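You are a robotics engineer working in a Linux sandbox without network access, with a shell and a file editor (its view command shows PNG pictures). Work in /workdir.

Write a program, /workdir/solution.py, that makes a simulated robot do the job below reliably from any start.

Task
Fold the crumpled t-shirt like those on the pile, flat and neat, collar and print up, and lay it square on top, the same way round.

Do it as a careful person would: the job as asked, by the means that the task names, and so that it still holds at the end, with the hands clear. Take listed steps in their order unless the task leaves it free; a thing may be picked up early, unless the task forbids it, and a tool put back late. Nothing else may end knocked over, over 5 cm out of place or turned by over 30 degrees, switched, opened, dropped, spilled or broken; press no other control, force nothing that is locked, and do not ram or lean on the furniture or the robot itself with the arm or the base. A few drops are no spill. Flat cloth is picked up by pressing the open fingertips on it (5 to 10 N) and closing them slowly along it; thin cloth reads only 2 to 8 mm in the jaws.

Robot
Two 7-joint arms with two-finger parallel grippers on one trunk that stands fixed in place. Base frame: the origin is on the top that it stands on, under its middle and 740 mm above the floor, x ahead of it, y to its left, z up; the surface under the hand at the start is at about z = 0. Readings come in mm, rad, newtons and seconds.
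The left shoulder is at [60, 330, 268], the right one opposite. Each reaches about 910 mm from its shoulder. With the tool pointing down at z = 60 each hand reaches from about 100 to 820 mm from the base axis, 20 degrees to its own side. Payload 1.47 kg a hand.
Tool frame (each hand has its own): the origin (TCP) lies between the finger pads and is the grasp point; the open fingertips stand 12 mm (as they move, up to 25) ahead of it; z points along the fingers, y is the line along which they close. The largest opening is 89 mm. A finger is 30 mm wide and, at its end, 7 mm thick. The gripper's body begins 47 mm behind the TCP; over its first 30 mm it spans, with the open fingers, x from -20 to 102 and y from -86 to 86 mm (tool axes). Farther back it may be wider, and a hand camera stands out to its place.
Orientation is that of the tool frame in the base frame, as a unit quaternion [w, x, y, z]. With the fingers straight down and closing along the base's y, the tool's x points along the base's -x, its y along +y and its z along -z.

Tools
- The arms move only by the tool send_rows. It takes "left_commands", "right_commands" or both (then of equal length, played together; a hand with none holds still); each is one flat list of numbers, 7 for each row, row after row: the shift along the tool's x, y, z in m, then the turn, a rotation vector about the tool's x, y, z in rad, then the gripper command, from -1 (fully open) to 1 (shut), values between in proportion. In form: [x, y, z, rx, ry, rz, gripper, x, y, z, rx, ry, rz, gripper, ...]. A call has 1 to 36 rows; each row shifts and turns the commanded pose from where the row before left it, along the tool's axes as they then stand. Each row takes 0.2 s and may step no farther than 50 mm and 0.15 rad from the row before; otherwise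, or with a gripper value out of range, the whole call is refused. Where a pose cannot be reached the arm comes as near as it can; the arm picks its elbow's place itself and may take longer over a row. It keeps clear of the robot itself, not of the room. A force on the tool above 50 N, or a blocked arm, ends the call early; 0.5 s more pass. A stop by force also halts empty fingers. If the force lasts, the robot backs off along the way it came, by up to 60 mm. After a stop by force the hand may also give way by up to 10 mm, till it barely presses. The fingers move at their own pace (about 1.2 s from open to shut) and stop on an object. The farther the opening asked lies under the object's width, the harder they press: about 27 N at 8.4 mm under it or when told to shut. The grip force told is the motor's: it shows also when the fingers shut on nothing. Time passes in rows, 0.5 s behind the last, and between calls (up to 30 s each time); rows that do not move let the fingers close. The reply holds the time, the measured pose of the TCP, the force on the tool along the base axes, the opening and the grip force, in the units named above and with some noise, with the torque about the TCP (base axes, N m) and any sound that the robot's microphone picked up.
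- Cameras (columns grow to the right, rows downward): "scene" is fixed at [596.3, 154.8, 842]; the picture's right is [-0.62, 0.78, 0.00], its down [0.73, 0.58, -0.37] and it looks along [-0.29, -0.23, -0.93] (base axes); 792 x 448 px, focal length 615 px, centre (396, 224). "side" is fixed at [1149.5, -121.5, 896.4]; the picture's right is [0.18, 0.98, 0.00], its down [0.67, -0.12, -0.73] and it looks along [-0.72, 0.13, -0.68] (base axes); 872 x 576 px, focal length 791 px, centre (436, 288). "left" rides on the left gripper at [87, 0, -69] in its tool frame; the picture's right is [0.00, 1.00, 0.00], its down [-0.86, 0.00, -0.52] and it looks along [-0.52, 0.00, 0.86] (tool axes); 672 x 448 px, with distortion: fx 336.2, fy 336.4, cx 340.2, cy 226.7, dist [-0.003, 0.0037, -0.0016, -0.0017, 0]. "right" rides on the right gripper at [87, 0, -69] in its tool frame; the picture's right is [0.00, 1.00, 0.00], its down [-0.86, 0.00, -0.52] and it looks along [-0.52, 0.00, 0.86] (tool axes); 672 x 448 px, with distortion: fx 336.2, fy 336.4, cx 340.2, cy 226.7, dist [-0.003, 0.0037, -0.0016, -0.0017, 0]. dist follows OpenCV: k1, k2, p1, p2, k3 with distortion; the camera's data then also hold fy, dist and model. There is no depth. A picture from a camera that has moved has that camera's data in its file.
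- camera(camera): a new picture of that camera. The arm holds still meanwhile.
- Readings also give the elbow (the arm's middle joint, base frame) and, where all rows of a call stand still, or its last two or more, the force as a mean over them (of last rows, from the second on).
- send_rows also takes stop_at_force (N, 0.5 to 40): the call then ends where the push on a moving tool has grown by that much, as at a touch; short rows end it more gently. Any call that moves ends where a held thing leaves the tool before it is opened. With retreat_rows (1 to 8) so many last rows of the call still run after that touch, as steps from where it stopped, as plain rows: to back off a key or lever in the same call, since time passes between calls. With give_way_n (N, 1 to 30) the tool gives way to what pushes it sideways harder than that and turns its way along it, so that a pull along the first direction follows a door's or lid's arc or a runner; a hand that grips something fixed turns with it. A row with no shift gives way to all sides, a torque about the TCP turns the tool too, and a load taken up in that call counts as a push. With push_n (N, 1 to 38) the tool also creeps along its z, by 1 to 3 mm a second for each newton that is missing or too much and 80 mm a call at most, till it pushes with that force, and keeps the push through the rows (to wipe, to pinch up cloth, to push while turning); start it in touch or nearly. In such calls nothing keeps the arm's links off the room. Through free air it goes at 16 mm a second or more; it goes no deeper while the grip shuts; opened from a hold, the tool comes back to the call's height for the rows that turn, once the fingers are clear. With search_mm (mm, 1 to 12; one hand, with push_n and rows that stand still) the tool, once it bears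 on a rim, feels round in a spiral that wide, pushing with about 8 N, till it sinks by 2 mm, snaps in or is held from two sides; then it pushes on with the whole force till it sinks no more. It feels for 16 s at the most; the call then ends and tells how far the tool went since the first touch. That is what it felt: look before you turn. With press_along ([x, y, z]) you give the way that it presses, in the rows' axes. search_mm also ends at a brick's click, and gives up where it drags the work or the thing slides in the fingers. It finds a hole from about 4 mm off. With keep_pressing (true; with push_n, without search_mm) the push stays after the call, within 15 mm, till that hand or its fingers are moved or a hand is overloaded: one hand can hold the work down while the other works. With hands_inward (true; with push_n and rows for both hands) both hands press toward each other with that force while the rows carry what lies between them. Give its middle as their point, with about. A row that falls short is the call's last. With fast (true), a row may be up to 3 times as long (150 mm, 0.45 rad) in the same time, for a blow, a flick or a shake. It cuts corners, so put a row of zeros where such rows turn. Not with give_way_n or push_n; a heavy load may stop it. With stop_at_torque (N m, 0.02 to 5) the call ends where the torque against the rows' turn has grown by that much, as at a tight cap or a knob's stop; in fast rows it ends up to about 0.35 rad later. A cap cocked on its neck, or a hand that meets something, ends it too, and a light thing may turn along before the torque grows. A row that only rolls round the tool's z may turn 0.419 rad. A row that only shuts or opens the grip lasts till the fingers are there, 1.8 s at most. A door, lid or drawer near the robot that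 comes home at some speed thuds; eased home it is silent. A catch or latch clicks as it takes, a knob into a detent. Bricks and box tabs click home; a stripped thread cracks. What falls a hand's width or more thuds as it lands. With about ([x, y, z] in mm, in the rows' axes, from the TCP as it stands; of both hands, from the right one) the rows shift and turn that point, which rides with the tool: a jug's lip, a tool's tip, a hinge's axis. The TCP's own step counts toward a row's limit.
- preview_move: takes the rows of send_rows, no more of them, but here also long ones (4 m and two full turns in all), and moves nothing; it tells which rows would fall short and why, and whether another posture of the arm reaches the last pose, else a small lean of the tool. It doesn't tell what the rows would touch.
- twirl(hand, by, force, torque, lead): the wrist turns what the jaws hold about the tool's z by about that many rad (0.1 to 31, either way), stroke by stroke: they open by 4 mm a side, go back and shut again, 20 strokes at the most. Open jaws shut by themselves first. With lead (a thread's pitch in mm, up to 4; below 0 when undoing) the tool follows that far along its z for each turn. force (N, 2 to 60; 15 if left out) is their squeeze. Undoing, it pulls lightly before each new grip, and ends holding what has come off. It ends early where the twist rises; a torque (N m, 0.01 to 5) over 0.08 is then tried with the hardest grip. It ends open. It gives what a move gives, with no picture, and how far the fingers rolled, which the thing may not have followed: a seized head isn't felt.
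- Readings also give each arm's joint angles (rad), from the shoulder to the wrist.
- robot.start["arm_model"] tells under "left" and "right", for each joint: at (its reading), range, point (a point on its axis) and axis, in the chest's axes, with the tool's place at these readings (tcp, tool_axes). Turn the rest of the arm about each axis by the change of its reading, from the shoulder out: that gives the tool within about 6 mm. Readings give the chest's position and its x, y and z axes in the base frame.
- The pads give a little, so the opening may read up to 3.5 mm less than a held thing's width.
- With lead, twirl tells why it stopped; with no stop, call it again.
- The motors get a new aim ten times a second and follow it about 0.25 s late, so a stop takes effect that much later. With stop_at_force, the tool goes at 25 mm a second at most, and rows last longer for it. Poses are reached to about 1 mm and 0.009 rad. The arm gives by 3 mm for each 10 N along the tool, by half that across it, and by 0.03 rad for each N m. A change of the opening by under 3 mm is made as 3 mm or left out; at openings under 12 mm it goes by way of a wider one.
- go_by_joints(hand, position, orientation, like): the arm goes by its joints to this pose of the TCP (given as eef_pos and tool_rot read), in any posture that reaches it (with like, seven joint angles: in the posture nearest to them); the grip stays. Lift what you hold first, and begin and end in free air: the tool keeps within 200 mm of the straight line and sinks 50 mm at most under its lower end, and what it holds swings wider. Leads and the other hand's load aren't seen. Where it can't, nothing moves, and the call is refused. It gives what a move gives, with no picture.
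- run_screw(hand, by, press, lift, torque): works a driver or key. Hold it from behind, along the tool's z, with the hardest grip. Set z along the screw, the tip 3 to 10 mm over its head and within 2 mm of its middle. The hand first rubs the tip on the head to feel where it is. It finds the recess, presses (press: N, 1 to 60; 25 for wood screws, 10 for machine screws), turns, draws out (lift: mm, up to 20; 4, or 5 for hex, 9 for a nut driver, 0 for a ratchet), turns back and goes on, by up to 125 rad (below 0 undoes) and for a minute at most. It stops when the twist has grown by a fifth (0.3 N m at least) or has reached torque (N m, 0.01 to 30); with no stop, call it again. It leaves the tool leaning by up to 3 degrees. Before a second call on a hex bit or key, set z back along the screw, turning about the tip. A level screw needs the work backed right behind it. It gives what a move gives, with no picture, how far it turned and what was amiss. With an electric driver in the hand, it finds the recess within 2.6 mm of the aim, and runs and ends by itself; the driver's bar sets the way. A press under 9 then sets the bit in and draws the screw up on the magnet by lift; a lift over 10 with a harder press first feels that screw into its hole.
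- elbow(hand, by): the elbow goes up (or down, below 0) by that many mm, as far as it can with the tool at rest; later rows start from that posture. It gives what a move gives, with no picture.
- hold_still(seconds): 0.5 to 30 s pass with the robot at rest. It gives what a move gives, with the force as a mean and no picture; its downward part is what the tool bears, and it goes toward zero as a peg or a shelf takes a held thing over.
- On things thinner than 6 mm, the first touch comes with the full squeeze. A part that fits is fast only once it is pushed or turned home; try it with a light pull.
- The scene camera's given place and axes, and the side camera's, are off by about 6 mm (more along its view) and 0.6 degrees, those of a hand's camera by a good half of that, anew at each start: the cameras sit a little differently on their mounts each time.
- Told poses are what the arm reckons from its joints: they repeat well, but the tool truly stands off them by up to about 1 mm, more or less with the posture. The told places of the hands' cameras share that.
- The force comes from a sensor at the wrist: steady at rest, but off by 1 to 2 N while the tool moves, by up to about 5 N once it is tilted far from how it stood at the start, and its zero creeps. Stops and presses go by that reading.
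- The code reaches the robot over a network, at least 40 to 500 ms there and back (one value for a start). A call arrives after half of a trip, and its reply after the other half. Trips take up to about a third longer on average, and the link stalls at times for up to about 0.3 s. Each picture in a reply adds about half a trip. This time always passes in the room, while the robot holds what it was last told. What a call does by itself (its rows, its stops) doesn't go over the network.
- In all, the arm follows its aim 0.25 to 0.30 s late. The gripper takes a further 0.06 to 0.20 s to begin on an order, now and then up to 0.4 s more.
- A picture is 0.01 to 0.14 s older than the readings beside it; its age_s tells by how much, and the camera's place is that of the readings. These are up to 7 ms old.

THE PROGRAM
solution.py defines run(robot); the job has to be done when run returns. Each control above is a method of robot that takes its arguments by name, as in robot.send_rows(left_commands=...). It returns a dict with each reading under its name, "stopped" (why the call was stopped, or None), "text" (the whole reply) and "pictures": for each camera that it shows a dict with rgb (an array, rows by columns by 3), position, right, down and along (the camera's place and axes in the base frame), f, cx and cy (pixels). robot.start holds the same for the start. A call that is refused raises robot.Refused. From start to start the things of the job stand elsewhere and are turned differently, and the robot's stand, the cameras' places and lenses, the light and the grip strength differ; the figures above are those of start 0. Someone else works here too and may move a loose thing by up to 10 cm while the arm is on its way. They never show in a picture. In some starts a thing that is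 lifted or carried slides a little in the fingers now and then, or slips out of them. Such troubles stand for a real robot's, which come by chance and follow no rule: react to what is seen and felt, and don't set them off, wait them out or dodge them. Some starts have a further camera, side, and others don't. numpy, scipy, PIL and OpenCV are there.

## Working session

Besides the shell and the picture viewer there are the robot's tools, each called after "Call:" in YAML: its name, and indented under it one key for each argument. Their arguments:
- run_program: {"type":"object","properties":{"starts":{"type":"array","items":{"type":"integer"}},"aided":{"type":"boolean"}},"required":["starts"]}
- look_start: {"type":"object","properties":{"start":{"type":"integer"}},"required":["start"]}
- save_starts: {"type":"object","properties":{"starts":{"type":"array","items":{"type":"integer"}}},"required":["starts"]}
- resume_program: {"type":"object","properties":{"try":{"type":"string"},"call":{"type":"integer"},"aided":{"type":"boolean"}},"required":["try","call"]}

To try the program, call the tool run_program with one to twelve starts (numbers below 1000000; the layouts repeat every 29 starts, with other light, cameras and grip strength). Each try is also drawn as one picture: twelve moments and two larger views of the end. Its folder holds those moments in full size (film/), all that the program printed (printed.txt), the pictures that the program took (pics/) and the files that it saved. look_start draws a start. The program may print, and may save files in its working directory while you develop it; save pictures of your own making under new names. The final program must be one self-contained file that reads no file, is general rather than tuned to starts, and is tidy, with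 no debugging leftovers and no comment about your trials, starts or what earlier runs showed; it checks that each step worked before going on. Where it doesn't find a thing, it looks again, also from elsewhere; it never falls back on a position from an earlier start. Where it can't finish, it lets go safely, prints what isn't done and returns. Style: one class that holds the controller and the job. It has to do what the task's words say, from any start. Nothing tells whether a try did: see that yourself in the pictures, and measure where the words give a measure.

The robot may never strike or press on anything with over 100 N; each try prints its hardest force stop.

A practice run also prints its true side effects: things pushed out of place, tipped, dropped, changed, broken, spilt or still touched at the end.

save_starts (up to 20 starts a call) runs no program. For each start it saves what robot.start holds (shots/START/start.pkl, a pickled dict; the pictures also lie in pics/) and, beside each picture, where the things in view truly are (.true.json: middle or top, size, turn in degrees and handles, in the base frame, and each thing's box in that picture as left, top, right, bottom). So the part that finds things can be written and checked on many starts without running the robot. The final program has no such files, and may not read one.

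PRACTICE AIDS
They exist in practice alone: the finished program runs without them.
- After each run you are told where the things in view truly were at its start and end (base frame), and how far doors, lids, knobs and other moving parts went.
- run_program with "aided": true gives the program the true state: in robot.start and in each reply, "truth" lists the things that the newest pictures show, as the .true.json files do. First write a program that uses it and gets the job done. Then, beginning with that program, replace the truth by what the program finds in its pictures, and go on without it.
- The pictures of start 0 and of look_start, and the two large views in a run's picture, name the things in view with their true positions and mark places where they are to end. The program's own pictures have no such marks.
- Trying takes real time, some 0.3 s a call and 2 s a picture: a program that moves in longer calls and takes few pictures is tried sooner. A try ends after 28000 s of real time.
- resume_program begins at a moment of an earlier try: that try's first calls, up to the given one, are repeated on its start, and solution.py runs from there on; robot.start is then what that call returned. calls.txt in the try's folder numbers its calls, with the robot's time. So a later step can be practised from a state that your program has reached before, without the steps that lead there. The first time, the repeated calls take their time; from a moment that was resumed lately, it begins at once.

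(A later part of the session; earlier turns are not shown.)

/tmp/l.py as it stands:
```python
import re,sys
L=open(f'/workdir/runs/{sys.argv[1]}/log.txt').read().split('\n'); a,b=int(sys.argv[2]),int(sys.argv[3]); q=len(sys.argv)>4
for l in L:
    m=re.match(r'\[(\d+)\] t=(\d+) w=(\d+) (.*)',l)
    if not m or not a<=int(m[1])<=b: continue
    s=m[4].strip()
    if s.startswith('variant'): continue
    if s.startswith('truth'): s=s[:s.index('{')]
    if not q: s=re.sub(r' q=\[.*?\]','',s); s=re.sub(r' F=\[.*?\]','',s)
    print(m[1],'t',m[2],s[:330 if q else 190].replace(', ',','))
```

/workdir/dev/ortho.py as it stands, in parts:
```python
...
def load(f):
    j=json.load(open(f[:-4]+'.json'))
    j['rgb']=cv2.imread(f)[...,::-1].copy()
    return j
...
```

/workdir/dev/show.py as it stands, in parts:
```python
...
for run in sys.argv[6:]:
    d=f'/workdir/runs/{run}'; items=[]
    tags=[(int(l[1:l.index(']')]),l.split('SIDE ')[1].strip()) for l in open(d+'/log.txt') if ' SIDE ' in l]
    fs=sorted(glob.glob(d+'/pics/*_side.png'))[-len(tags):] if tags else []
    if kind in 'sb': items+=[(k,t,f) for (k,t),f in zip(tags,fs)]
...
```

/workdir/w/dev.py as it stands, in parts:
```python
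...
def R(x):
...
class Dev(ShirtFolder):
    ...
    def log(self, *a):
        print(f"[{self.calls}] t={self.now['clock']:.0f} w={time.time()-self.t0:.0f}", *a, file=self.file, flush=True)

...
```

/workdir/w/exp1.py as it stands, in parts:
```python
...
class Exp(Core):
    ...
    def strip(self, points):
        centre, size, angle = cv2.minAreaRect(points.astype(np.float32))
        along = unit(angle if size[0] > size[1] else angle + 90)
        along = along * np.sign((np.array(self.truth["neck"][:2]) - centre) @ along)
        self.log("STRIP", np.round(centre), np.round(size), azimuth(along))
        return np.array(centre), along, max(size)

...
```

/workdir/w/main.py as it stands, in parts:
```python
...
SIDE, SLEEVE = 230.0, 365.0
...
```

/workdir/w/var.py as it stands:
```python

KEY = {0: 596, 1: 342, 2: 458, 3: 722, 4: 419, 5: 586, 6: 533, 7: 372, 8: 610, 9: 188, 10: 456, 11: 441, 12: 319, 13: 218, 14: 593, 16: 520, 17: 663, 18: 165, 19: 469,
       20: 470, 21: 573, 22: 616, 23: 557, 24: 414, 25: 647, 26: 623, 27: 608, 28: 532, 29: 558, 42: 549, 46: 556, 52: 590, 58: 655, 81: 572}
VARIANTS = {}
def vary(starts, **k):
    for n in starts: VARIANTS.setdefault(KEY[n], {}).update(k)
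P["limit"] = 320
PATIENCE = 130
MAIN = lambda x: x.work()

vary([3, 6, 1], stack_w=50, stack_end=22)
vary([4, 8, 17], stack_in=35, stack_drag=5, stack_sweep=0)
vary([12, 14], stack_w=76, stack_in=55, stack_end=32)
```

View /tmp/a.png

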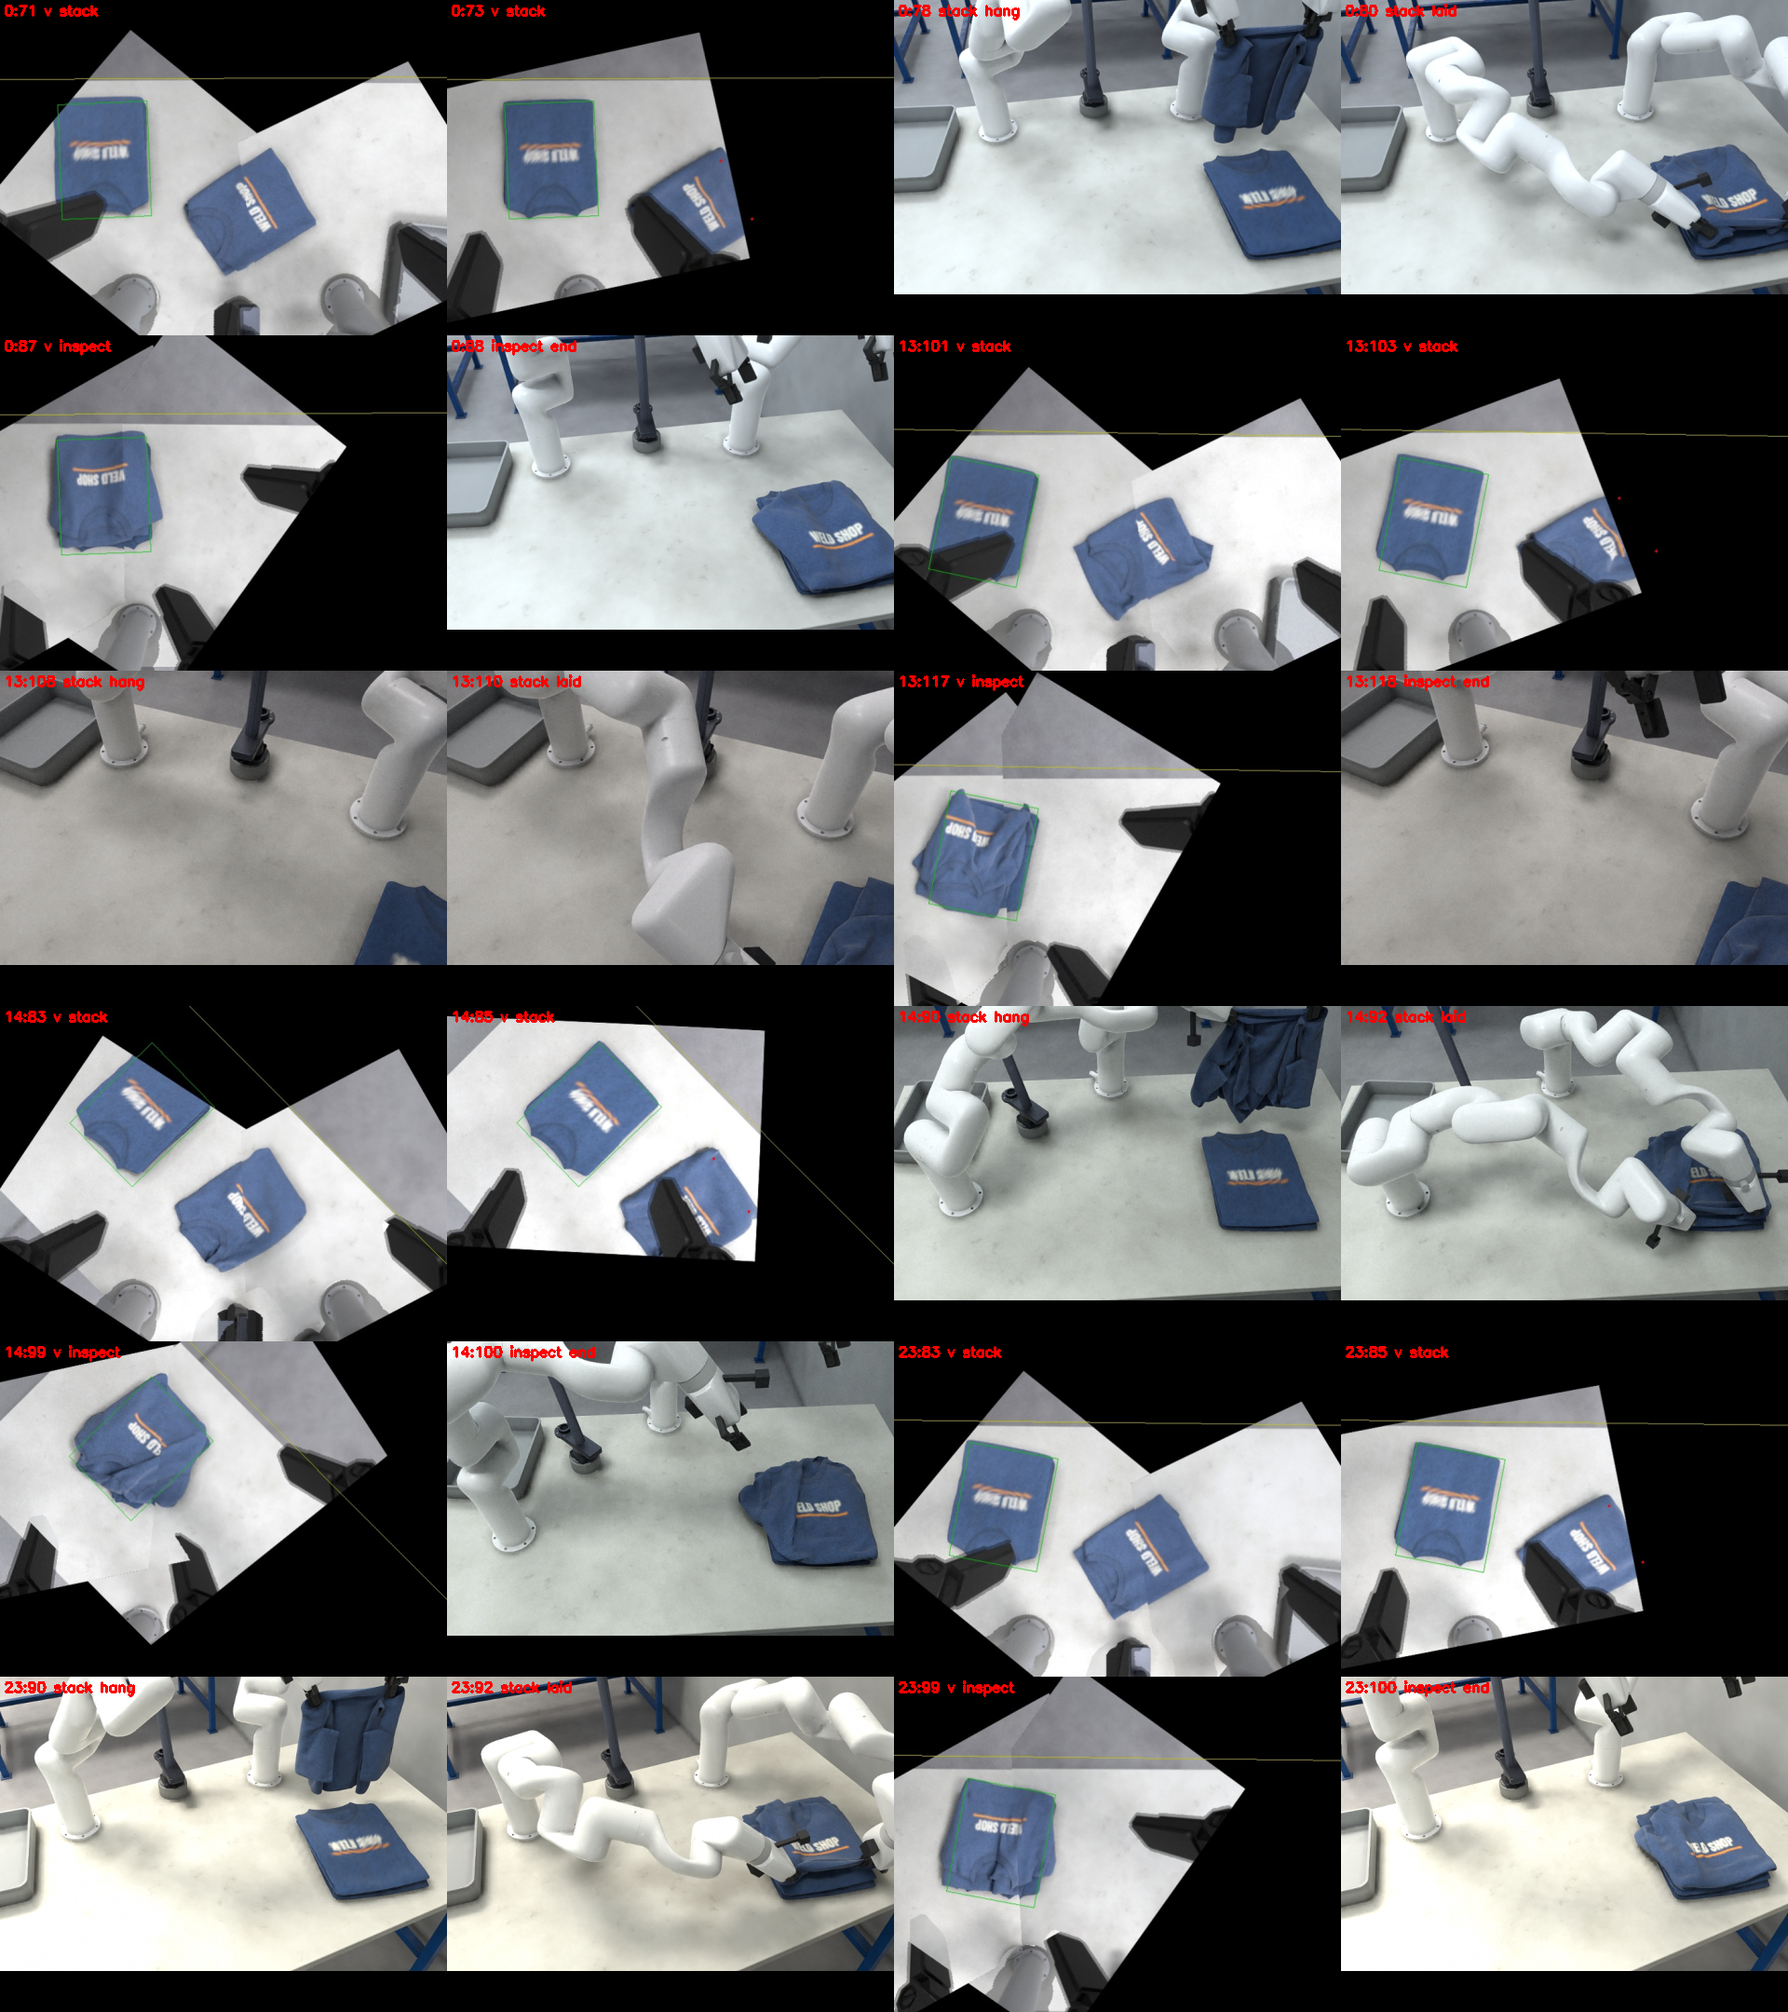

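```bash
cd /workdir; python3 - <<'E'
import cv2,glob,numpy as np,re
def sides(run):
    d=f'/workdir/runs/{run}'
    tags=[(int(l[1:l.index(']')]),l.split('SIDE ')[1].strip()) for l in open(d+'/log.txt') if ' SIDE ' in l]
    fs=sorted(glob.glob(d+'/pics/*_side.png'))[-len(tags):]
    return {k:f for (k,t),f in zip(tags,fs)}
def crop(f,x0,y0,x1,y1):
    im=cv2.imread(f); h,w=im.shape[:2]; im=im[int(y0*h):int(y1*h),int(x0*w):int(x1*w)]
    im=(255*(im/255.)**0.55).astype(np.uint8)
    return cv2.resize(im,(630,630),interpolation=cv2.INTER_CUBIC)
a=sides('015_start0'); b=sides('015_start23'); c=sides('017_start0')
fs=sorted(glob.glob('/workdir/runs/015_start0/pics/*_left.png'))
ims=[crop(a[78],.62,0,1,.58),crop(b[90],.55,0,.95,.58),crop(a[88],.62,.35,1,.95),crop(b[100],.58,.25,1,.85),crop(c[93],.62,.35,1,.95),crop(fs[-1],.2,0,.87,1)]
cv2.imwrite('/tmp/a.png',np.vstack([np.hstack(ims[:3]),np.hstack(ims[3:])]))
E
python3 /tmp/l.py 015_start0 71 88 | cut -c1-220 | grep -E "PINCH|send|SIZE|truth|SQUA|BORD"; cat runs/017_start0/pics/000_scene.true.json 2>/dev/null | head -50
```

```text
71 t 202 truth [[191,81,2],[262,113,1],[268,-68,1],[345,14,13]] [258,104,11] 
71 t 202 BORDER [117.1,'-3.1deg',3.0]
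71 t 202 SQUARED [[(369,-70),'118.1deg'],-117.1]
71 t 202 BORDER [147.5,'3.7deg',0.5]
71 t 202 BORDER [128.9,'4.1deg',1.8]
72 t 206 send  |l [401,403,434,13,30,6] w=88.8 |r [295,-218,435,25,23,11] w=88.8
73 t 206 truth [[191,81,2],[262,113,1],[268,-68,1],[345,14,13]] [258,104,11] 
73 t 206 PINCH {'l': (495,-108),'r': (313,-205)} [{'l': 208.1,'r': 208.1},{'l': (642,534),'r': (650,328)}] {'opening': 64,'force': 8,'thickness': 22}
74 t 211 send  |l [493,-106,29,28,0,0] w=64.0 |r [313,-206,31,28,0,0] w=64.0
75 t 220 send  |l [495,-107,9,28,0,0] w=7.2 |r [315,-206,9,28,0,0] w=7.7
76 t 222 send  |l [446,-18,195,28,0,0] w=6.7 |r [267,-118,197,28,0,0] w=7.2
77 t 227 send  |l [294,523,398,91,0,0] w=6.7 |r [303,312,397,91,8,23] w=6.7
78 t 227 truth [[316,380,95],[297,481,76],[355,500,168],[345,361,157]] [268,419,126] 
79 t 232 send  |l [643,530,64,90,-15,4] w=6.4 |r [650,329,80,91,32,51] w=6.7
80 t 232 truth [[379,362,47],[346,484,41],[483,499,40],[472,361,40]] [375,417,46] 
81 t 234 send  |l [643,533,65,90,-14,3] w=33.6 |r [652,327,80,91,33,52] w=33.9
82 t 236 send  |l [673,534,154,90,-6,6] w=33.6 |r [682,329,169,91,36,55] w=33.9
82 t 236 SIZE [-117.1,229.0,147.5,128.9]
83 t 239 send  |l [409,526,434,29,27,15] w=88.8 |r [423,171,435,54,20,28] w=88.8
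85 t 245 send  |l [409,526,434,29,27,15] w=88.8 |r [425,173,436,54,20,27] w=88.8
86 t 245 truth [[379,363,47],[346,484,41],[483,499,40],[472,361,40]] [375,418,46] 
87 t 245 truth [[379,363,47],[346,484,41],[483,499,40],[472,361,40]] [375,418,46] 
88 t 245 truth [[379,363,47],[346,484,41],[483,499,40],[472,361,40]] [375,418,46] 
```

View /tmp/a.png

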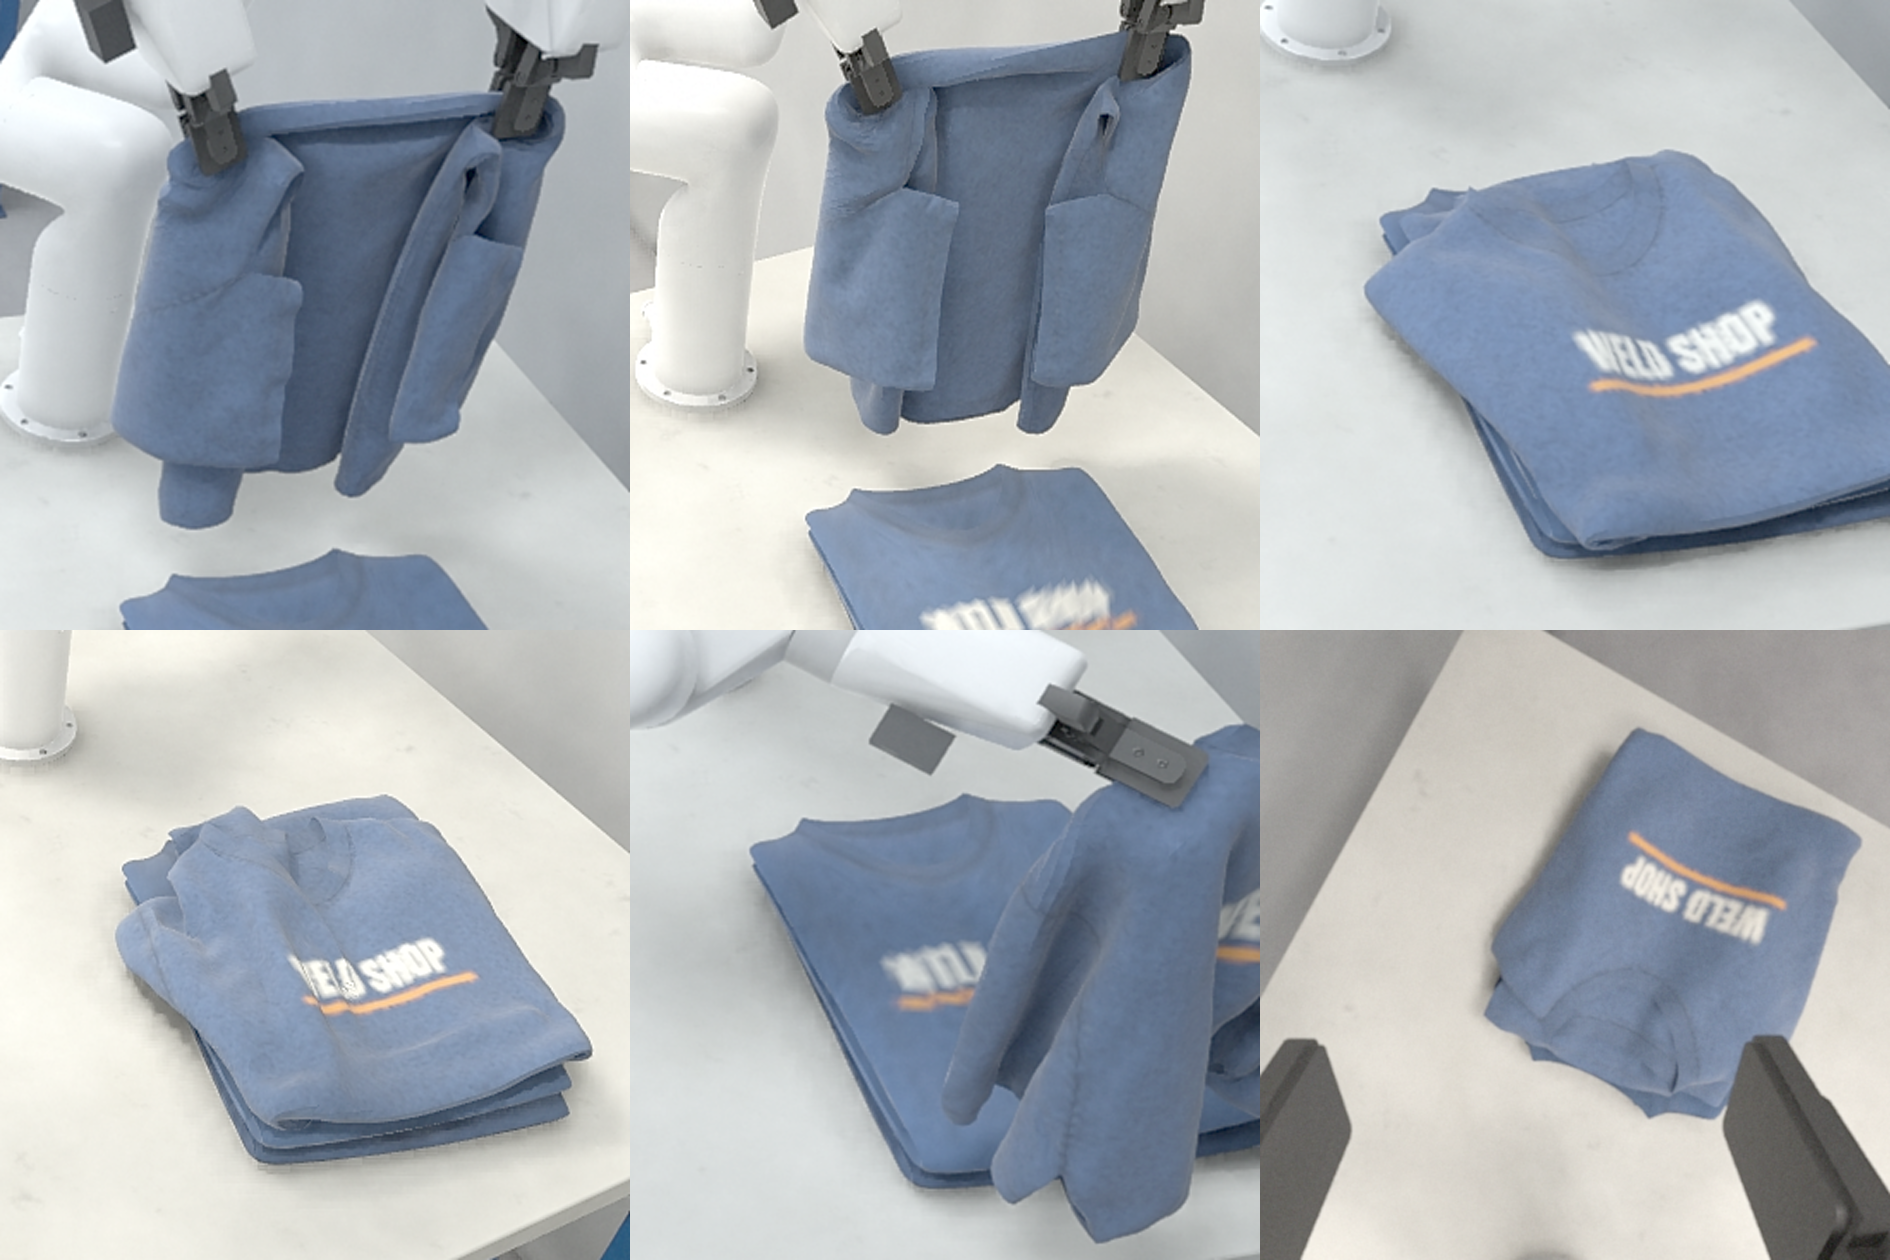

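```bash
cd /workdir; python3 - <<'E'
import json,numpy as np
L=json.load(open('dev/layouts.json'))
SR,SL=60-330j,60+330j
for k in sorted(L,key=int):
    l=L[k]; c=complex(*l['pile'][:2]); d=np.exp(1j*np.radians(l['yaw']+90))
    if l['ang']!=0 and l['ang']!=45: d=d if d.imag>0 else -d
    W=lambda a,b:c+d*complex(a,b)
    cs={(a,b):W(a,b) for a in (130,-160) for b in (143,-143)}
    opt=[]
    for ra,la in ((130,-160),(-160,130)):
        opt.append((max(abs(cs[ra,b]-SR) for b in (143,-143)),max(abs(cs[la,b]-SL) for b in (143,-143))))
    corner=min((W(186,143),W(186,-143)),key=lambda p:abs(p-SL))
    base=(SL-c)/d
    fe=[W(-145,b) for b in (90,-90)]
    print(k,l['ang'],np.round(l['pile']),l['yaw'],'direct R@collar %.0f/%.0f R@fold %.0f/%.0f'%(*opt[0],*opt[1]),'| gap %.0f'%(abs(corner-SL)-63),'base a=%.0f lat=%.0f'%(base.real,base.imag),'| foldedge R %.0f L %.0f'%(abs(fe[0]-SR),abs(fe[1]-SL)))
E
sed -n '/def stack/,/def inspect/p' w/main_v2.py; grep -n "^P = " -A3 w/main_v2.py
```

```text
0 0 [494. 420.] 92.0 direct R@collar 937/635 R@fold 1074/376 | gap 197 base a=437 lat=75 | foldedge R 884 L 605
1 45 [483. 410.] 35.0 direct R@collar 1039/633 R@fold 936/537 | gap 187 base a=177 lat=392 | foldedge R 715 L 580
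2 45 [717. 341.] 56.0 direct R@collar 1067/871 R@fold 1116/661 | gap 360 base a=539 lat=377 | foldedge R 891 L 828
3 45 [699. 350.] 28.0 direct R@collar 1113/842 R@fold 1036/733 | gap 378 base a=282 lat=574 | foldedge R 809 L 789
4 45 [600. 359.] 49.0 direct R@collar 1032/755 R@fold 1024/580 | gap 246 base a=389 lat=376 | foldedge R 791 L 708
5 45 [603. 247.] 42.0 direct R@collar 953/764 R@fold 937/573 | gap 252 base a=425 lat=348 | foldedge R 704 L 719
6 45 [628. 328.] 39.0 direct R@collar 1038/781 R@fold 999/627 | gap 281 base a=359 lat=440 | foldedge R 766 L 732
7 45 [573. 362.] 46.0 direct R@collar 1026/728 R@fold 998/566 | gap 223 base a=347 lat=379 | foldedge R 765 L 680
8 45 [637. 283.] 31.0 direct R@collar 1018/790 R@fold 956/648 | gap 298 base a=337 lat=470 | foldedge R 725 L 739
9 45 [740 360] 57 direct R@collar 1094/894 R@fold 1148/685 | gap 383 base a=554 lat=396 | foldedge R 924 L 851
10 45 [578. 318.] 61.0 direct R@collar 961/728 R@fold 1006/505 | gap 227 base a=459 lat=241 | foldedge R 781 L 688
11 45 [674. 444.] 50.0 direct R@collar 1141/837 R@fold 1138/680 | gap 336 base a=397 lat=482 | foldedge R 905 L 788
12 45 [560. 492.] 58.0 direct R@collar 1114/739 R@fold 1115/584 | gap 238 base a=338 lat=402 | foldedge R 882 L 690
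13 0 [414. 477.] 76.0 direct R@collar 1012/597 R@fold 1058/412 | gap 86 base a=308 lat=228 | foldedge R 832 L 554
14 45 [668. 319.] 42.0 direct R@collar 1049/822 R@fold 1033/653 | gap 316 base a=415 lat=444 | foldedge R 799 L 774
15 45 [674. 364.] 40.0 direct R@collar 1093/826 R@fold 1060/679 | gap 331 base a=369 lat=492 | foldedge R 826 L 776
16 45 [728 356] 44 direct R@collar 1112/882 R@fold 1108/715 | gap 377 base a=445 lat=499 | foldedge R 875 L 834
17 0 [492. 332.] 94.0 direct R@collar 848/615 R@fold 1002/346 | gap 208 base a=431 lat=-28 | foldedge R 824 L 579
18 90 [ 636. -207.] 7.0 direct R@collar 752/1002 R@fold 738/803 | gap 490 base a=603 lat=506 | foldedge R 505 L 957
19 45 [453. 282.] 45.0 direct R@collar 900/610 R@fold 854/428 | gap 98 base a=312 lat=244 | foldedge R 621 L 566
20 45 [416. 274.] 48.0 direct R@collar 873/573 R@fold 830/381 | gap 65 base a=302 lat=197 | foldedge R 597 L 531
21 45 [608. 197.] 54.0 direct R@collar 891/770 R@fold 939/530 | gap 280 base a=522 lat=215 | foldedge R 715 L 733
22 45 [652. 377.] 52.0 direct R@collar 1069/808 R@fold 1082/625 | gap 298 base a=438 lat=402 | foldedge R 850 L 762
23 0 [479. 420.] 77.0 direct R@collar 974/637 R@fold 1047/415 | gap 143 base a=388 lat=182 | foldedge R 830 L 598
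24 45 [626. 220.] 45.0 direct R@collar 940/790 R@fold 948/581 | gap 280 base a=478 lat=322 | foldedge R 716 L 747
25 0 [493. 323.] 81.0 direct R@collar 878/623 R@fold 984/362 | gap 193 base a=429 lat=61 | foldedge R 780 L 593
26 0 [401. 357.] 82.0 direct R@collar 878/540 R@fold 959/298 | gap 100 base a=334 lat=74 | foldedge R 746 L 506
27 45 [725 379] 64 direct R@collar 1083/878 R@fold 1161/654 | gap 372 base a=576 lat=336 | foldedge R 943 L 837
28 45 [640 315] 40 direct R@collar 1033/794 R@fold 1003/631 | gap 290 base a=384 lat=435 | foldedge R 769 L 745
    def stack(self):
        """Carry the folded shirt by its fold edge and drape it on the pile."""
        frame, fold = self.squared(self.find_shirt(18), 90, 16)
        left, right = (self.border(frame, 0j, side, CREASE, np.linspace(-80, 120, 6) * -side.imag, height=16)[0] for side in (1j, -1j))
        collar = max(self.edge(frame, 72 * side, 1, COLLAR, band=4, height=10) for side in (1j, -1j))
        self.size = (fold, collar, left, right)
        self.look(world(self.pile, PILE_MIDDLE), ["left"])
        if not self.find_pile(self.pile[0], 160):
            self.survey()
        site = world(self.pile, PILE_MIDDLE - complex(fold + collar, left - right) / 2), self.pile[1]
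        holds = self.fold_ends(fold, right, left)
        goals = {h: world(site, place) for h, place in holds.items()}
        ridge = dict.fromkeys(HANDS, azimuth(frame[1]) + (90 if P["stack_ridge"] == "along" else 0))
        if P["stack_ridge"] == "natural":
            ridge = {h: self.bearing(h, goals[h]) + azimuth(frame[1] / site[1]) for h in HANDS}
        self.pinch({h: world(frame, place) for h, place in holds.items()}, ridge, goals,
                   opening=P["stack_w"], force=P["stack_f"], thickness=22)
        self.hoist(200, frame[1] * 100)
        path = self.drape_path(collar - fold - P["stack_end"], P["stack_drag"], PILE_TOP)
        self.drape(site, holds, -1, path, abs(holds["left"] - holds["right"]) * P["stack_pull"], floor=PILE_TOP + 8, step=30)
        self.release(HANDS, -site[1])
        self.shirt = site

    def inspect(self):
30:P = dict(close=9.9, inset=26, run=110, halve_w=42, halve_pull=3.5, tuck_w=62, tuck_pull=4.5, tuck_in=22, turn_z=255, stack_w=64, stack_in=35, stack_end=24,
31-         stack_f=8, stack_ridge="along", stack_pull=1.03, stack_drag=15, back=28, sweep=25, low=8, tuck_f=8)
32-
33-
```

```bash
cd /workdir/w; wc -l main.py dev.py var.py; sed -n 1,330p main.py
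```

```text
  975 main.py
  145 dev.py
   13 var.py
 1133 total
"""Fold the crumpled t-shirt and lay it on the pile.

The shirt is opened by its lowest tips, laid out by its hem, halved, tucked to the pile's width and carried over.
Each of these is a pinch with both hands, a taut hang and a drape.

Places in the plane are complex numbers x + iy in mm. A frame is (origin, unit direction); a shirt's frame starts on
the orange line of its print and points to the collar. A hand's state is [x, y, z, heading, lean x, lean y]: where
its fingertips are, and how it is rolled and tilted, in degrees.
"""
import cv2
import numpy as np
from scipy import ndimage
from scipy.spatial.transform import Rotation

HANDS = ("left", "right")
UP = np.array([0.0, 0.0, 1.0])
TIP = 24.0              # fingertips ahead of the TCP
OPEN = 89.0             # widest opening
PATIENCE = 900.0        # seconds after which no new attempt is begun

# The shirt in its own frame.
COLLAR, SHOULDER, FOLD, HEM = 225.0, 187.0, -135.0, -460.0
SIDE, SLEEVE = 230.0, 365.0
CREASE = 143.0          # from the middle to where a side is turned under

# The pile in the frame of its top shirt.
PILE_MIDDLE, PILE_LENGTH, PILE_WIDTH, PILE_TOP = 40.0, 360.0, 280.0, 40.0

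P = dict(close=9.9, inset=26, run=110, halve_a=-143, halve_w=42, halve_pull=3.5, tuck_w=62, tuck_pull=4.5, tuck_in=22, turn_z=255,
         stack_w=64, stack_in=48, stack_end=26, stack_f=8, stack_pull=1.03, stack_drag=15, stack_sweep=25, back=28, low=8, tuck_f=8,
         hem_in=32, hem_side=18)


def unit(angle):
    return np.exp(1j * np.radians(angle))


def azimuth(place):
    return np.degrees(np.angle(place))


def wrap(angle):
    return (angle + 180.0) % 360.0 - 180.0


def norm(vector):
    return np.linalg.norm(vector, axis=-1)


def flat(point):
    point = np.asarray(point, float)
    return point[..., 0] + 1j * point[..., 1]


def solid(place, z):
    return np.stack(np.broadcast_arrays(np.real(place), np.imag(place), z), -1)


def stance(place, z, heading, lean=0j):
    return np.stack(np.broadcast_arrays(np.real(place), np.imag(place), z, heading, np.real(lean), np.imag(lean)), -1)


def patch(x0, x1, y0, y1, step):
    """A grid of places."""
    return np.arange(x0, x1 + 1e-6, step)[:, None] + 1j * np.arange(y0, y1 + 1e-6, step)


def world(frame, local):
    return frame[0] + frame[1] * local


def local(frame, place):
    return (place - frame[0]) / frame[1]


def excess(amount):
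    """A cost that is nil below zero and grows ever faster above."""
    return np.maximum(amount, 0) ** 2 / 40


def other(hand):
    return HANDS[hand == "left"]


class ShirtFolder:
    """The controller and the job. A step that doesn't work raises RuntimeError."""

    def __init__(self, robot):
        self.robot = robot
        self.now = robot.start
        self.grip = dict.fromkeys(HANDS, OPEN)
        chest = np.array(robot.start["chest axes"], float).T
        models = robot.start["arm_model"]
        self.shoulder = {h: chest @ models[h]["point"][0] + robot.start["chest position"] for h in HANDS}
        self.sense = {h: np.sign(models[h]["axis"][0][2]) for h in HANDS}
        self.white, self.views = {}, []
        self.pile = None        # frame of the pile's top shirt
        self.brink = None       # frame on the table's far edge, pointing outward
        self.middle = None      # the middle of the free part of the table
        self.shirt = None       # frame in which the shirt was last laid

    def call(self, name, **arguments):
        try:
            reply = getattr(self.robot, name)(**arguments)
        except self.robot.Refused as refusal:
            raise RuntimeError(f"{name} was refused: {refusal}") from None
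        if "left_eef_pos" in reply:
            self.now = reply
        return reply

    # ------------------------------------------------------------------ the arms' geometry

    def axes(self, hand):
        w, x, y, z = self.now[hand + "_tool_rot"]
        return Rotation.from_quat([x, y, z, w])

    def tip(self, hand):
        return np.array(self.now[hand + "_eef_pos"], float) + self.axes(hand).apply(TIP * UP)

    def width(self, hand):
        return self.now[hand + "_width"]

    def holds(self, hand):
        return self.grip[hand] == 0 and self.width(hand) > 0.8

    def bearing(self, hand, place):
        return azimuth(place - flat(self.shoulder[hand]))

    def state(self, hand):
        axes, tip = self.axes(hand), self.tip(hand)
        z = axes.apply(UP)
        lean = unit(azimuth(flat(z))) * np.degrees(np.arccos(np.clip(-z[2], -1, 1)))
        heading = azimuth(flat((self.tilt(lean).inv() * axes).apply([1, 0, 0])))
        bearing = self.bearing(hand, flat(tip))
        return stance(flat(tip), tip[2], bearing + wrap(heading - bearing), lean)

    @staticmethod
    def tilt(lean):
        return Rotation.from_rotvec(solid(-1j * lean, 0), degrees=True)

    def poses(self, states):
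        """The TCP's positions and rotations."""
        roll = Rotation.from_euler("zx", np.c_[-states[:, 3], np.full(len(states), 180)], degrees=True)
        axes = self.tilt(flat(states[:, 4:])) * roll
        return states[:, :3] - axes.apply(TIP * UP), axes

    def wrist(self, hand, states):
        """Where the wrist joint and the flange are."""
        lean = flat(states[..., 4:]) * np.pi / 180
        z = solid(lean * np.sinc(abs(lean) / np.pi), -np.cos(abs(lean)))
        flange = states[..., :3] - (247 + TIP) * z
        offset = np.cross(z, solid(unit(self.bearing(hand, flat(states[..., :3] - 100 * z)) + 90), 0))
        return flange - 76 * offset / np.maximum(norm(offset), 1e-6)[..., None], flange

    def strain(self, hand, states):
        """By how many mm the wrist is outside the shell in which the arm moves freely."""
        d = self.wrist(hand, states)[0] - self.shoulder[hand]
        return (np.maximum(norm(d) - 612, 0) + np.maximum(205 - norm(d), 0)
                + np.maximum(np.minimum(150 - abs(flat(d)), 260 - d[..., 2]), 0))

    def reachable(self, hand, states):
        """The states with as much lean added, away from the shoulder or toward it, as the reach asks."""
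        states = np.array(states, float, ndmin=2)
        extra = np.arange(-35.0, 120.0)
        options = states[:, None] + stance(0j, 0, 0, extra * unit(self.bearing(hand, flat(states)))[:, None])
        return options[np.arange(len(states)), np.argmin(self.strain(hand, options) + 0.25 * abs(extra), 1)]

    def body(self, hand, states, elbow=None):
        """Centres and radii of spheres that cover the arm; the last four are the gripper."""
        tcp, axes = self.poses(states)
        wrist, flange = self.wrist(hand, states)
        shoulder = np.broadcast_to(self.shoulder[hand], wrist.shape)
        if elbow is None:
            d = wrist - shoulder
            reach = np.minimum(norm(d), 648)
            bend = np.arccos(np.clip((298 ** 2 + reach ** 2 - 351 ** 2) / (2 * 298 * reach), -1, 1))
            pitch = np.arctan2(d[:, 2], abs(flat(d))) + bend
            elbow = shoulder + 298 * solid(unit(azimuth(flat(d))) * np.cos(pitch), np.sin(pitch))
        links = ((shoulder * [1, 1, 0.1], shoulder, 4, 66), (shoulder, elbow, 5, 68), (elbow, wrist, 6, 58),
                 (flange, flange + (tcp - flange) * 0.7, 4, 46))
        spheres = [(a + (b - a) * t, radius) for a, b, count, radius in links for t in np.linspace(0, 1, count)]
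        spheres += [(tcp + axes.apply(point), 31) for point in ((0, 45, -55), (0, -45, -55), (82, 0, -72), (0, 0, 0))]
        return np.stack([centre for centre, _ in spheres], 1), np.array([radius for _, radius in spheres])

    def gap(self, left, right):
        """The gap between the arms for each pair of states."""
        (a, ra), (b, rb) = self.body("left", left), self.body("right", right)
        return (norm(a[:, :, None] - b[:, None]) - ra[:, None] - rb).min((1, 2))

    def clearance(self, left, right):
        """The gap between the arms, or between one of them and the mast, whichever is less."""
        gap = self.gap(left, right)
        for centres, radii in (self.body("left", left), self.body("right", right)):
            gap = np.minimum(gap, (abs(flat(centres)) - radii - np.where(centres[..., 2] < 130, 35, 0)).min(1))
        return gap

    def depth(self, states, opening):
        """How far the lowest part of a tilted gripper lies under the middle of its fingertips."""
        parts = [(x, y * side, z) for side in (1, -1) for x, y, z in (
            (15, opening / 2 + 7, 0), (-15, opening / 2 + 7, 0), (102, 25, -71), (-20, 50 + 0.4 * opening, -71),
            (20, 50 + 0.4 * opening, -71), (-46, 0, -150))]
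        return -(self.poses(states)[1].as_matrix()[:, 2] @ np.transpose(parts)).min(1)

    # ------------------------------------------------------------------ motion

    def tracks(self, paths, step):
        """Cut the hands' paths through their way points into rows that they run together."""
        last = {h: self.state(h) for h in paths}
        tracks = {h: [] for h in paths}
        for k in range(max(map(len, paths.values()))):
            dense, effort = {}, 1e-6
            for h, path in paths.items():
                goal = np.array(path[min(k, len(path) - 1)], float)
                bearing = self.bearing(h, flat(goal))
                goal[3] = bearing + wrap(goal[3] - bearing)
                dense[h] = self.reachable(h, np.linspace(last[h], goal, 41))
                dense[h][0] = tracks[h][-1][-1] if k else last[h]
                last[h] = goal
                tcp, axes = self.poses(dense[h])
                turns = (axes[:-1].inv() * axes[1:]).magnitude()
                effort = np.maximum(effort, np.maximum(norm(np.diff(tcp, axis=0)) / step, turns / 0.14))
            effort = np.r_[0, np.cumsum(effort)]
            marks = np.linspace(0, effort[-1], int(np.ceil(effort[-1])) + 1)[1:]
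            for h in paths:
                tracks[h].append(np.stack([np.interp(marks, effort, column) for column in dense[h].T], 1))
        return {h: np.vstack(parts) for h, parts in tracks.items()}

    def rows(self, hand, track):
        here, turned, rows = np.array(self.now[hand + "_eef_pos"], float), self.axes(hand), []
        tcp, axes = self.poses(track)
        for k in range(len(track)):
            shift, turn = turned.inv().apply(tcp[k] - here), (turned.inv() * axes[k]).as_rotvec()
            shift, turn = shift * min(1, 49.8 / (norm(shift) + 1e-9)), turn * min(1, 0.149 / (norm(turn) + 1e-9))
            rows += [*shift / 1000, *turn, 1 - 2 * self.grip[hand] / OPEN]
            here, turned = here + turned.apply(shift), turned * Rotation.from_rotvec(turn)
        return [float(value) for value in rows]

    def move(self, paths, step=47.0, rest=0, slack=15.0, **options):
        """Run the hands through their way points, skipping rows that fall short; they must end within slack mm."""
        tracks = {h: np.vstack([t] + [t[-1]] * rest) for h, t in self.tracks(paths, step).items()}
        gaps = self.gap(*np.broadcast_arrays(*(tracks.get(h, self.state(h)[None]) for h in HANDS)))
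        if gaps.min() < min(gaps[0], 0) - 15:
            raise RuntimeError("the arms would meet")
        for _ in range(10):
            part = {h: track[:35] for h, track in tracks.items()}
            reply = self.call("send_rows", **{h + "_commands": self.rows(h, t) for h, t in part.items()}, **options)
            for h in HANDS:
                if self.grip[h] == 0 and not self.holds(h):
                    self.grip[h] = 60
                    raise RuntimeError(f"the cloth left the {h} hand")
            if reply["stopped"]:
                if "stop_at_force" in options:
                    return
                raise RuntimeError("a move was stopped: " + reply["stopped"])
            misses = np.max([norm((t - self.state(h)) * [1, 1, 1, 2, 2, 2]) for h, t in part.items()], 0)
            done = len(misses) if misses[-1] < 10 else np.argmin(misses) + 2
            if done >= len(next(iter(tracks.values()))):
                break
            tracks = {h: track[done:] for h, track in tracks.items()}
        if max(norm(self.tip(h) - track[-1, :3]) for h, track in tracks.items()) > slack:
            raise RuntimeError("a hand fell short of its goal")

    def fingers(self, hands, openings, **options):
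        """Set the fingers to one opening after the other, with the hands at rest."""
        rows = [float(value) for opening in openings for value in (0, 0, 0, 0, 0, 0, 1 - 2 * opening / OPEN)]
        self.grip.update(dict.fromkeys(hands, openings[-1]))
        self.call("send_rows", **{h + "_commands": rows for h in hands}, **options)

    def unwind(self, hand):
        """Go by the joints to a lookout in front of the shoulder, with the elbow up and the wrist unwound."""
        goal = self.upright(hand, flat(self.shoulder[hand]) + 345 * unit(-17 if hand == "left" else 17), 520, 36)
        tcp, axes = self.poses(goal[None])
        like = np.array([np.radians(goal[3]) * self.sense[hand], 0, 0, 1.7, 0, 1, 0])
        self.call("go_by_joints", hand=hand, position=tcp[0].tolist(),
                  orientation=np.roll(axes.as_quat()[0], 1).tolist(), like=like.tolist())

    def wound(self, hand):
        joints = self.now[hand + "_joint angles"]
        return abs(joints[2]) > 1.1 or abs(joints[4]) > 1.5

    def upright(self, hand, place, z, lean=0.0):
        """The state with the wrist unwound and the fingers tilted away from the shoulder."""
        bearing = self.bearing(hand, place)
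        return stance(place, z, bearing, lean * unit(bearing))

    def berth(self, hand):
        """Where a hand waits."""
        return flat(self.shoulder[hand]) + 330 * unit(15 if hand == "left" else -15)

    def waiting(self, hand):
        return self.upright(hand, self.berth(hand), 470, 31)

    def pair(self):
        """The middle between the hands, the azimuth from the right to the left one and their distance."""
        left, right = flat(self.tip("left")), flat(self.tip("right"))
        return (left + right) / 2, 90 + wrap(azimuth(left - right) - 90), abs(left - right)

    def carry(self, ways, **options):
        """Move both hands as one, through (middle, azimuth, distance, z, lean); the last two may be given per hand."""
        last = [*self.pair(), np.array([self.tip(h)[2] for h in HANDS]), ways[0][4]]
        twist = {h: self.state(h)[3] - last[1] for h in HANDS}
        paths = {h: [] for h in HANDS}
        for way in ways:
            count = int(abs(way[1] - last[1]) // 18) + 1
            for t in np.linspace(0, 1, count + 1)[1:]:
                middle, angle, span, heights, leans = (a + (b - a) * t for a, b in zip(last, way))
                for h, side, z, lean in np.broadcast(HANDS, (0.5, -0.5), heights, leans):
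                    place = middle + unit(angle) * span * side
                    bearing = self.bearing(h, place)
                    paths[h].append(stance(place, z, bearing + np.clip(angle + twist[h] - bearing, -155, 155), lean))
            last = way
        self.move(paths, **options)

    # ------------------------------------------------------------------ pinching

    def stances(self, hand, place, floor, ridge, goal, turn):
        """Costs and states for pinching up a ridge of this azimuth, which is then turned and brought to the goal."""
        heading, skew, lean = (grid.ravel() for grid in np.meshgrid(
            [ridge, ridge + 180], [0, -20, 20, -40, 40], [-15, -8, 0, 10, 20, 30, 38, 45, 52]))
        bearing = self.bearing(hand, place)
        heading = bearing + wrap(heading + skew - bearing)
        states = stance(place, floor, heading, lean * unit(heading))
        roll = np.maximum(abs(heading - bearing), abs(heading + turn - self.bearing(hand, goal)))
        cost = 1.2 * abs(skew) + abs(lean) + 3 * self.strain(hand, states) + 0.1 * roll + 4 * np.maximum(roll - 150, 0)
        arrival = self.reachable(hand, stance(goal, PILE_TOP, heading + turn))
        return cost + np.maximum(self.depth(arrival, 34) - 20, 0), states

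    def pinch(self, places, ridge, goals=None, opening=42.0, force=7.0, thickness=6.0):
        """Press the open fingertips on the cloth at these places and close them along it."""
        goals = goals or places
```

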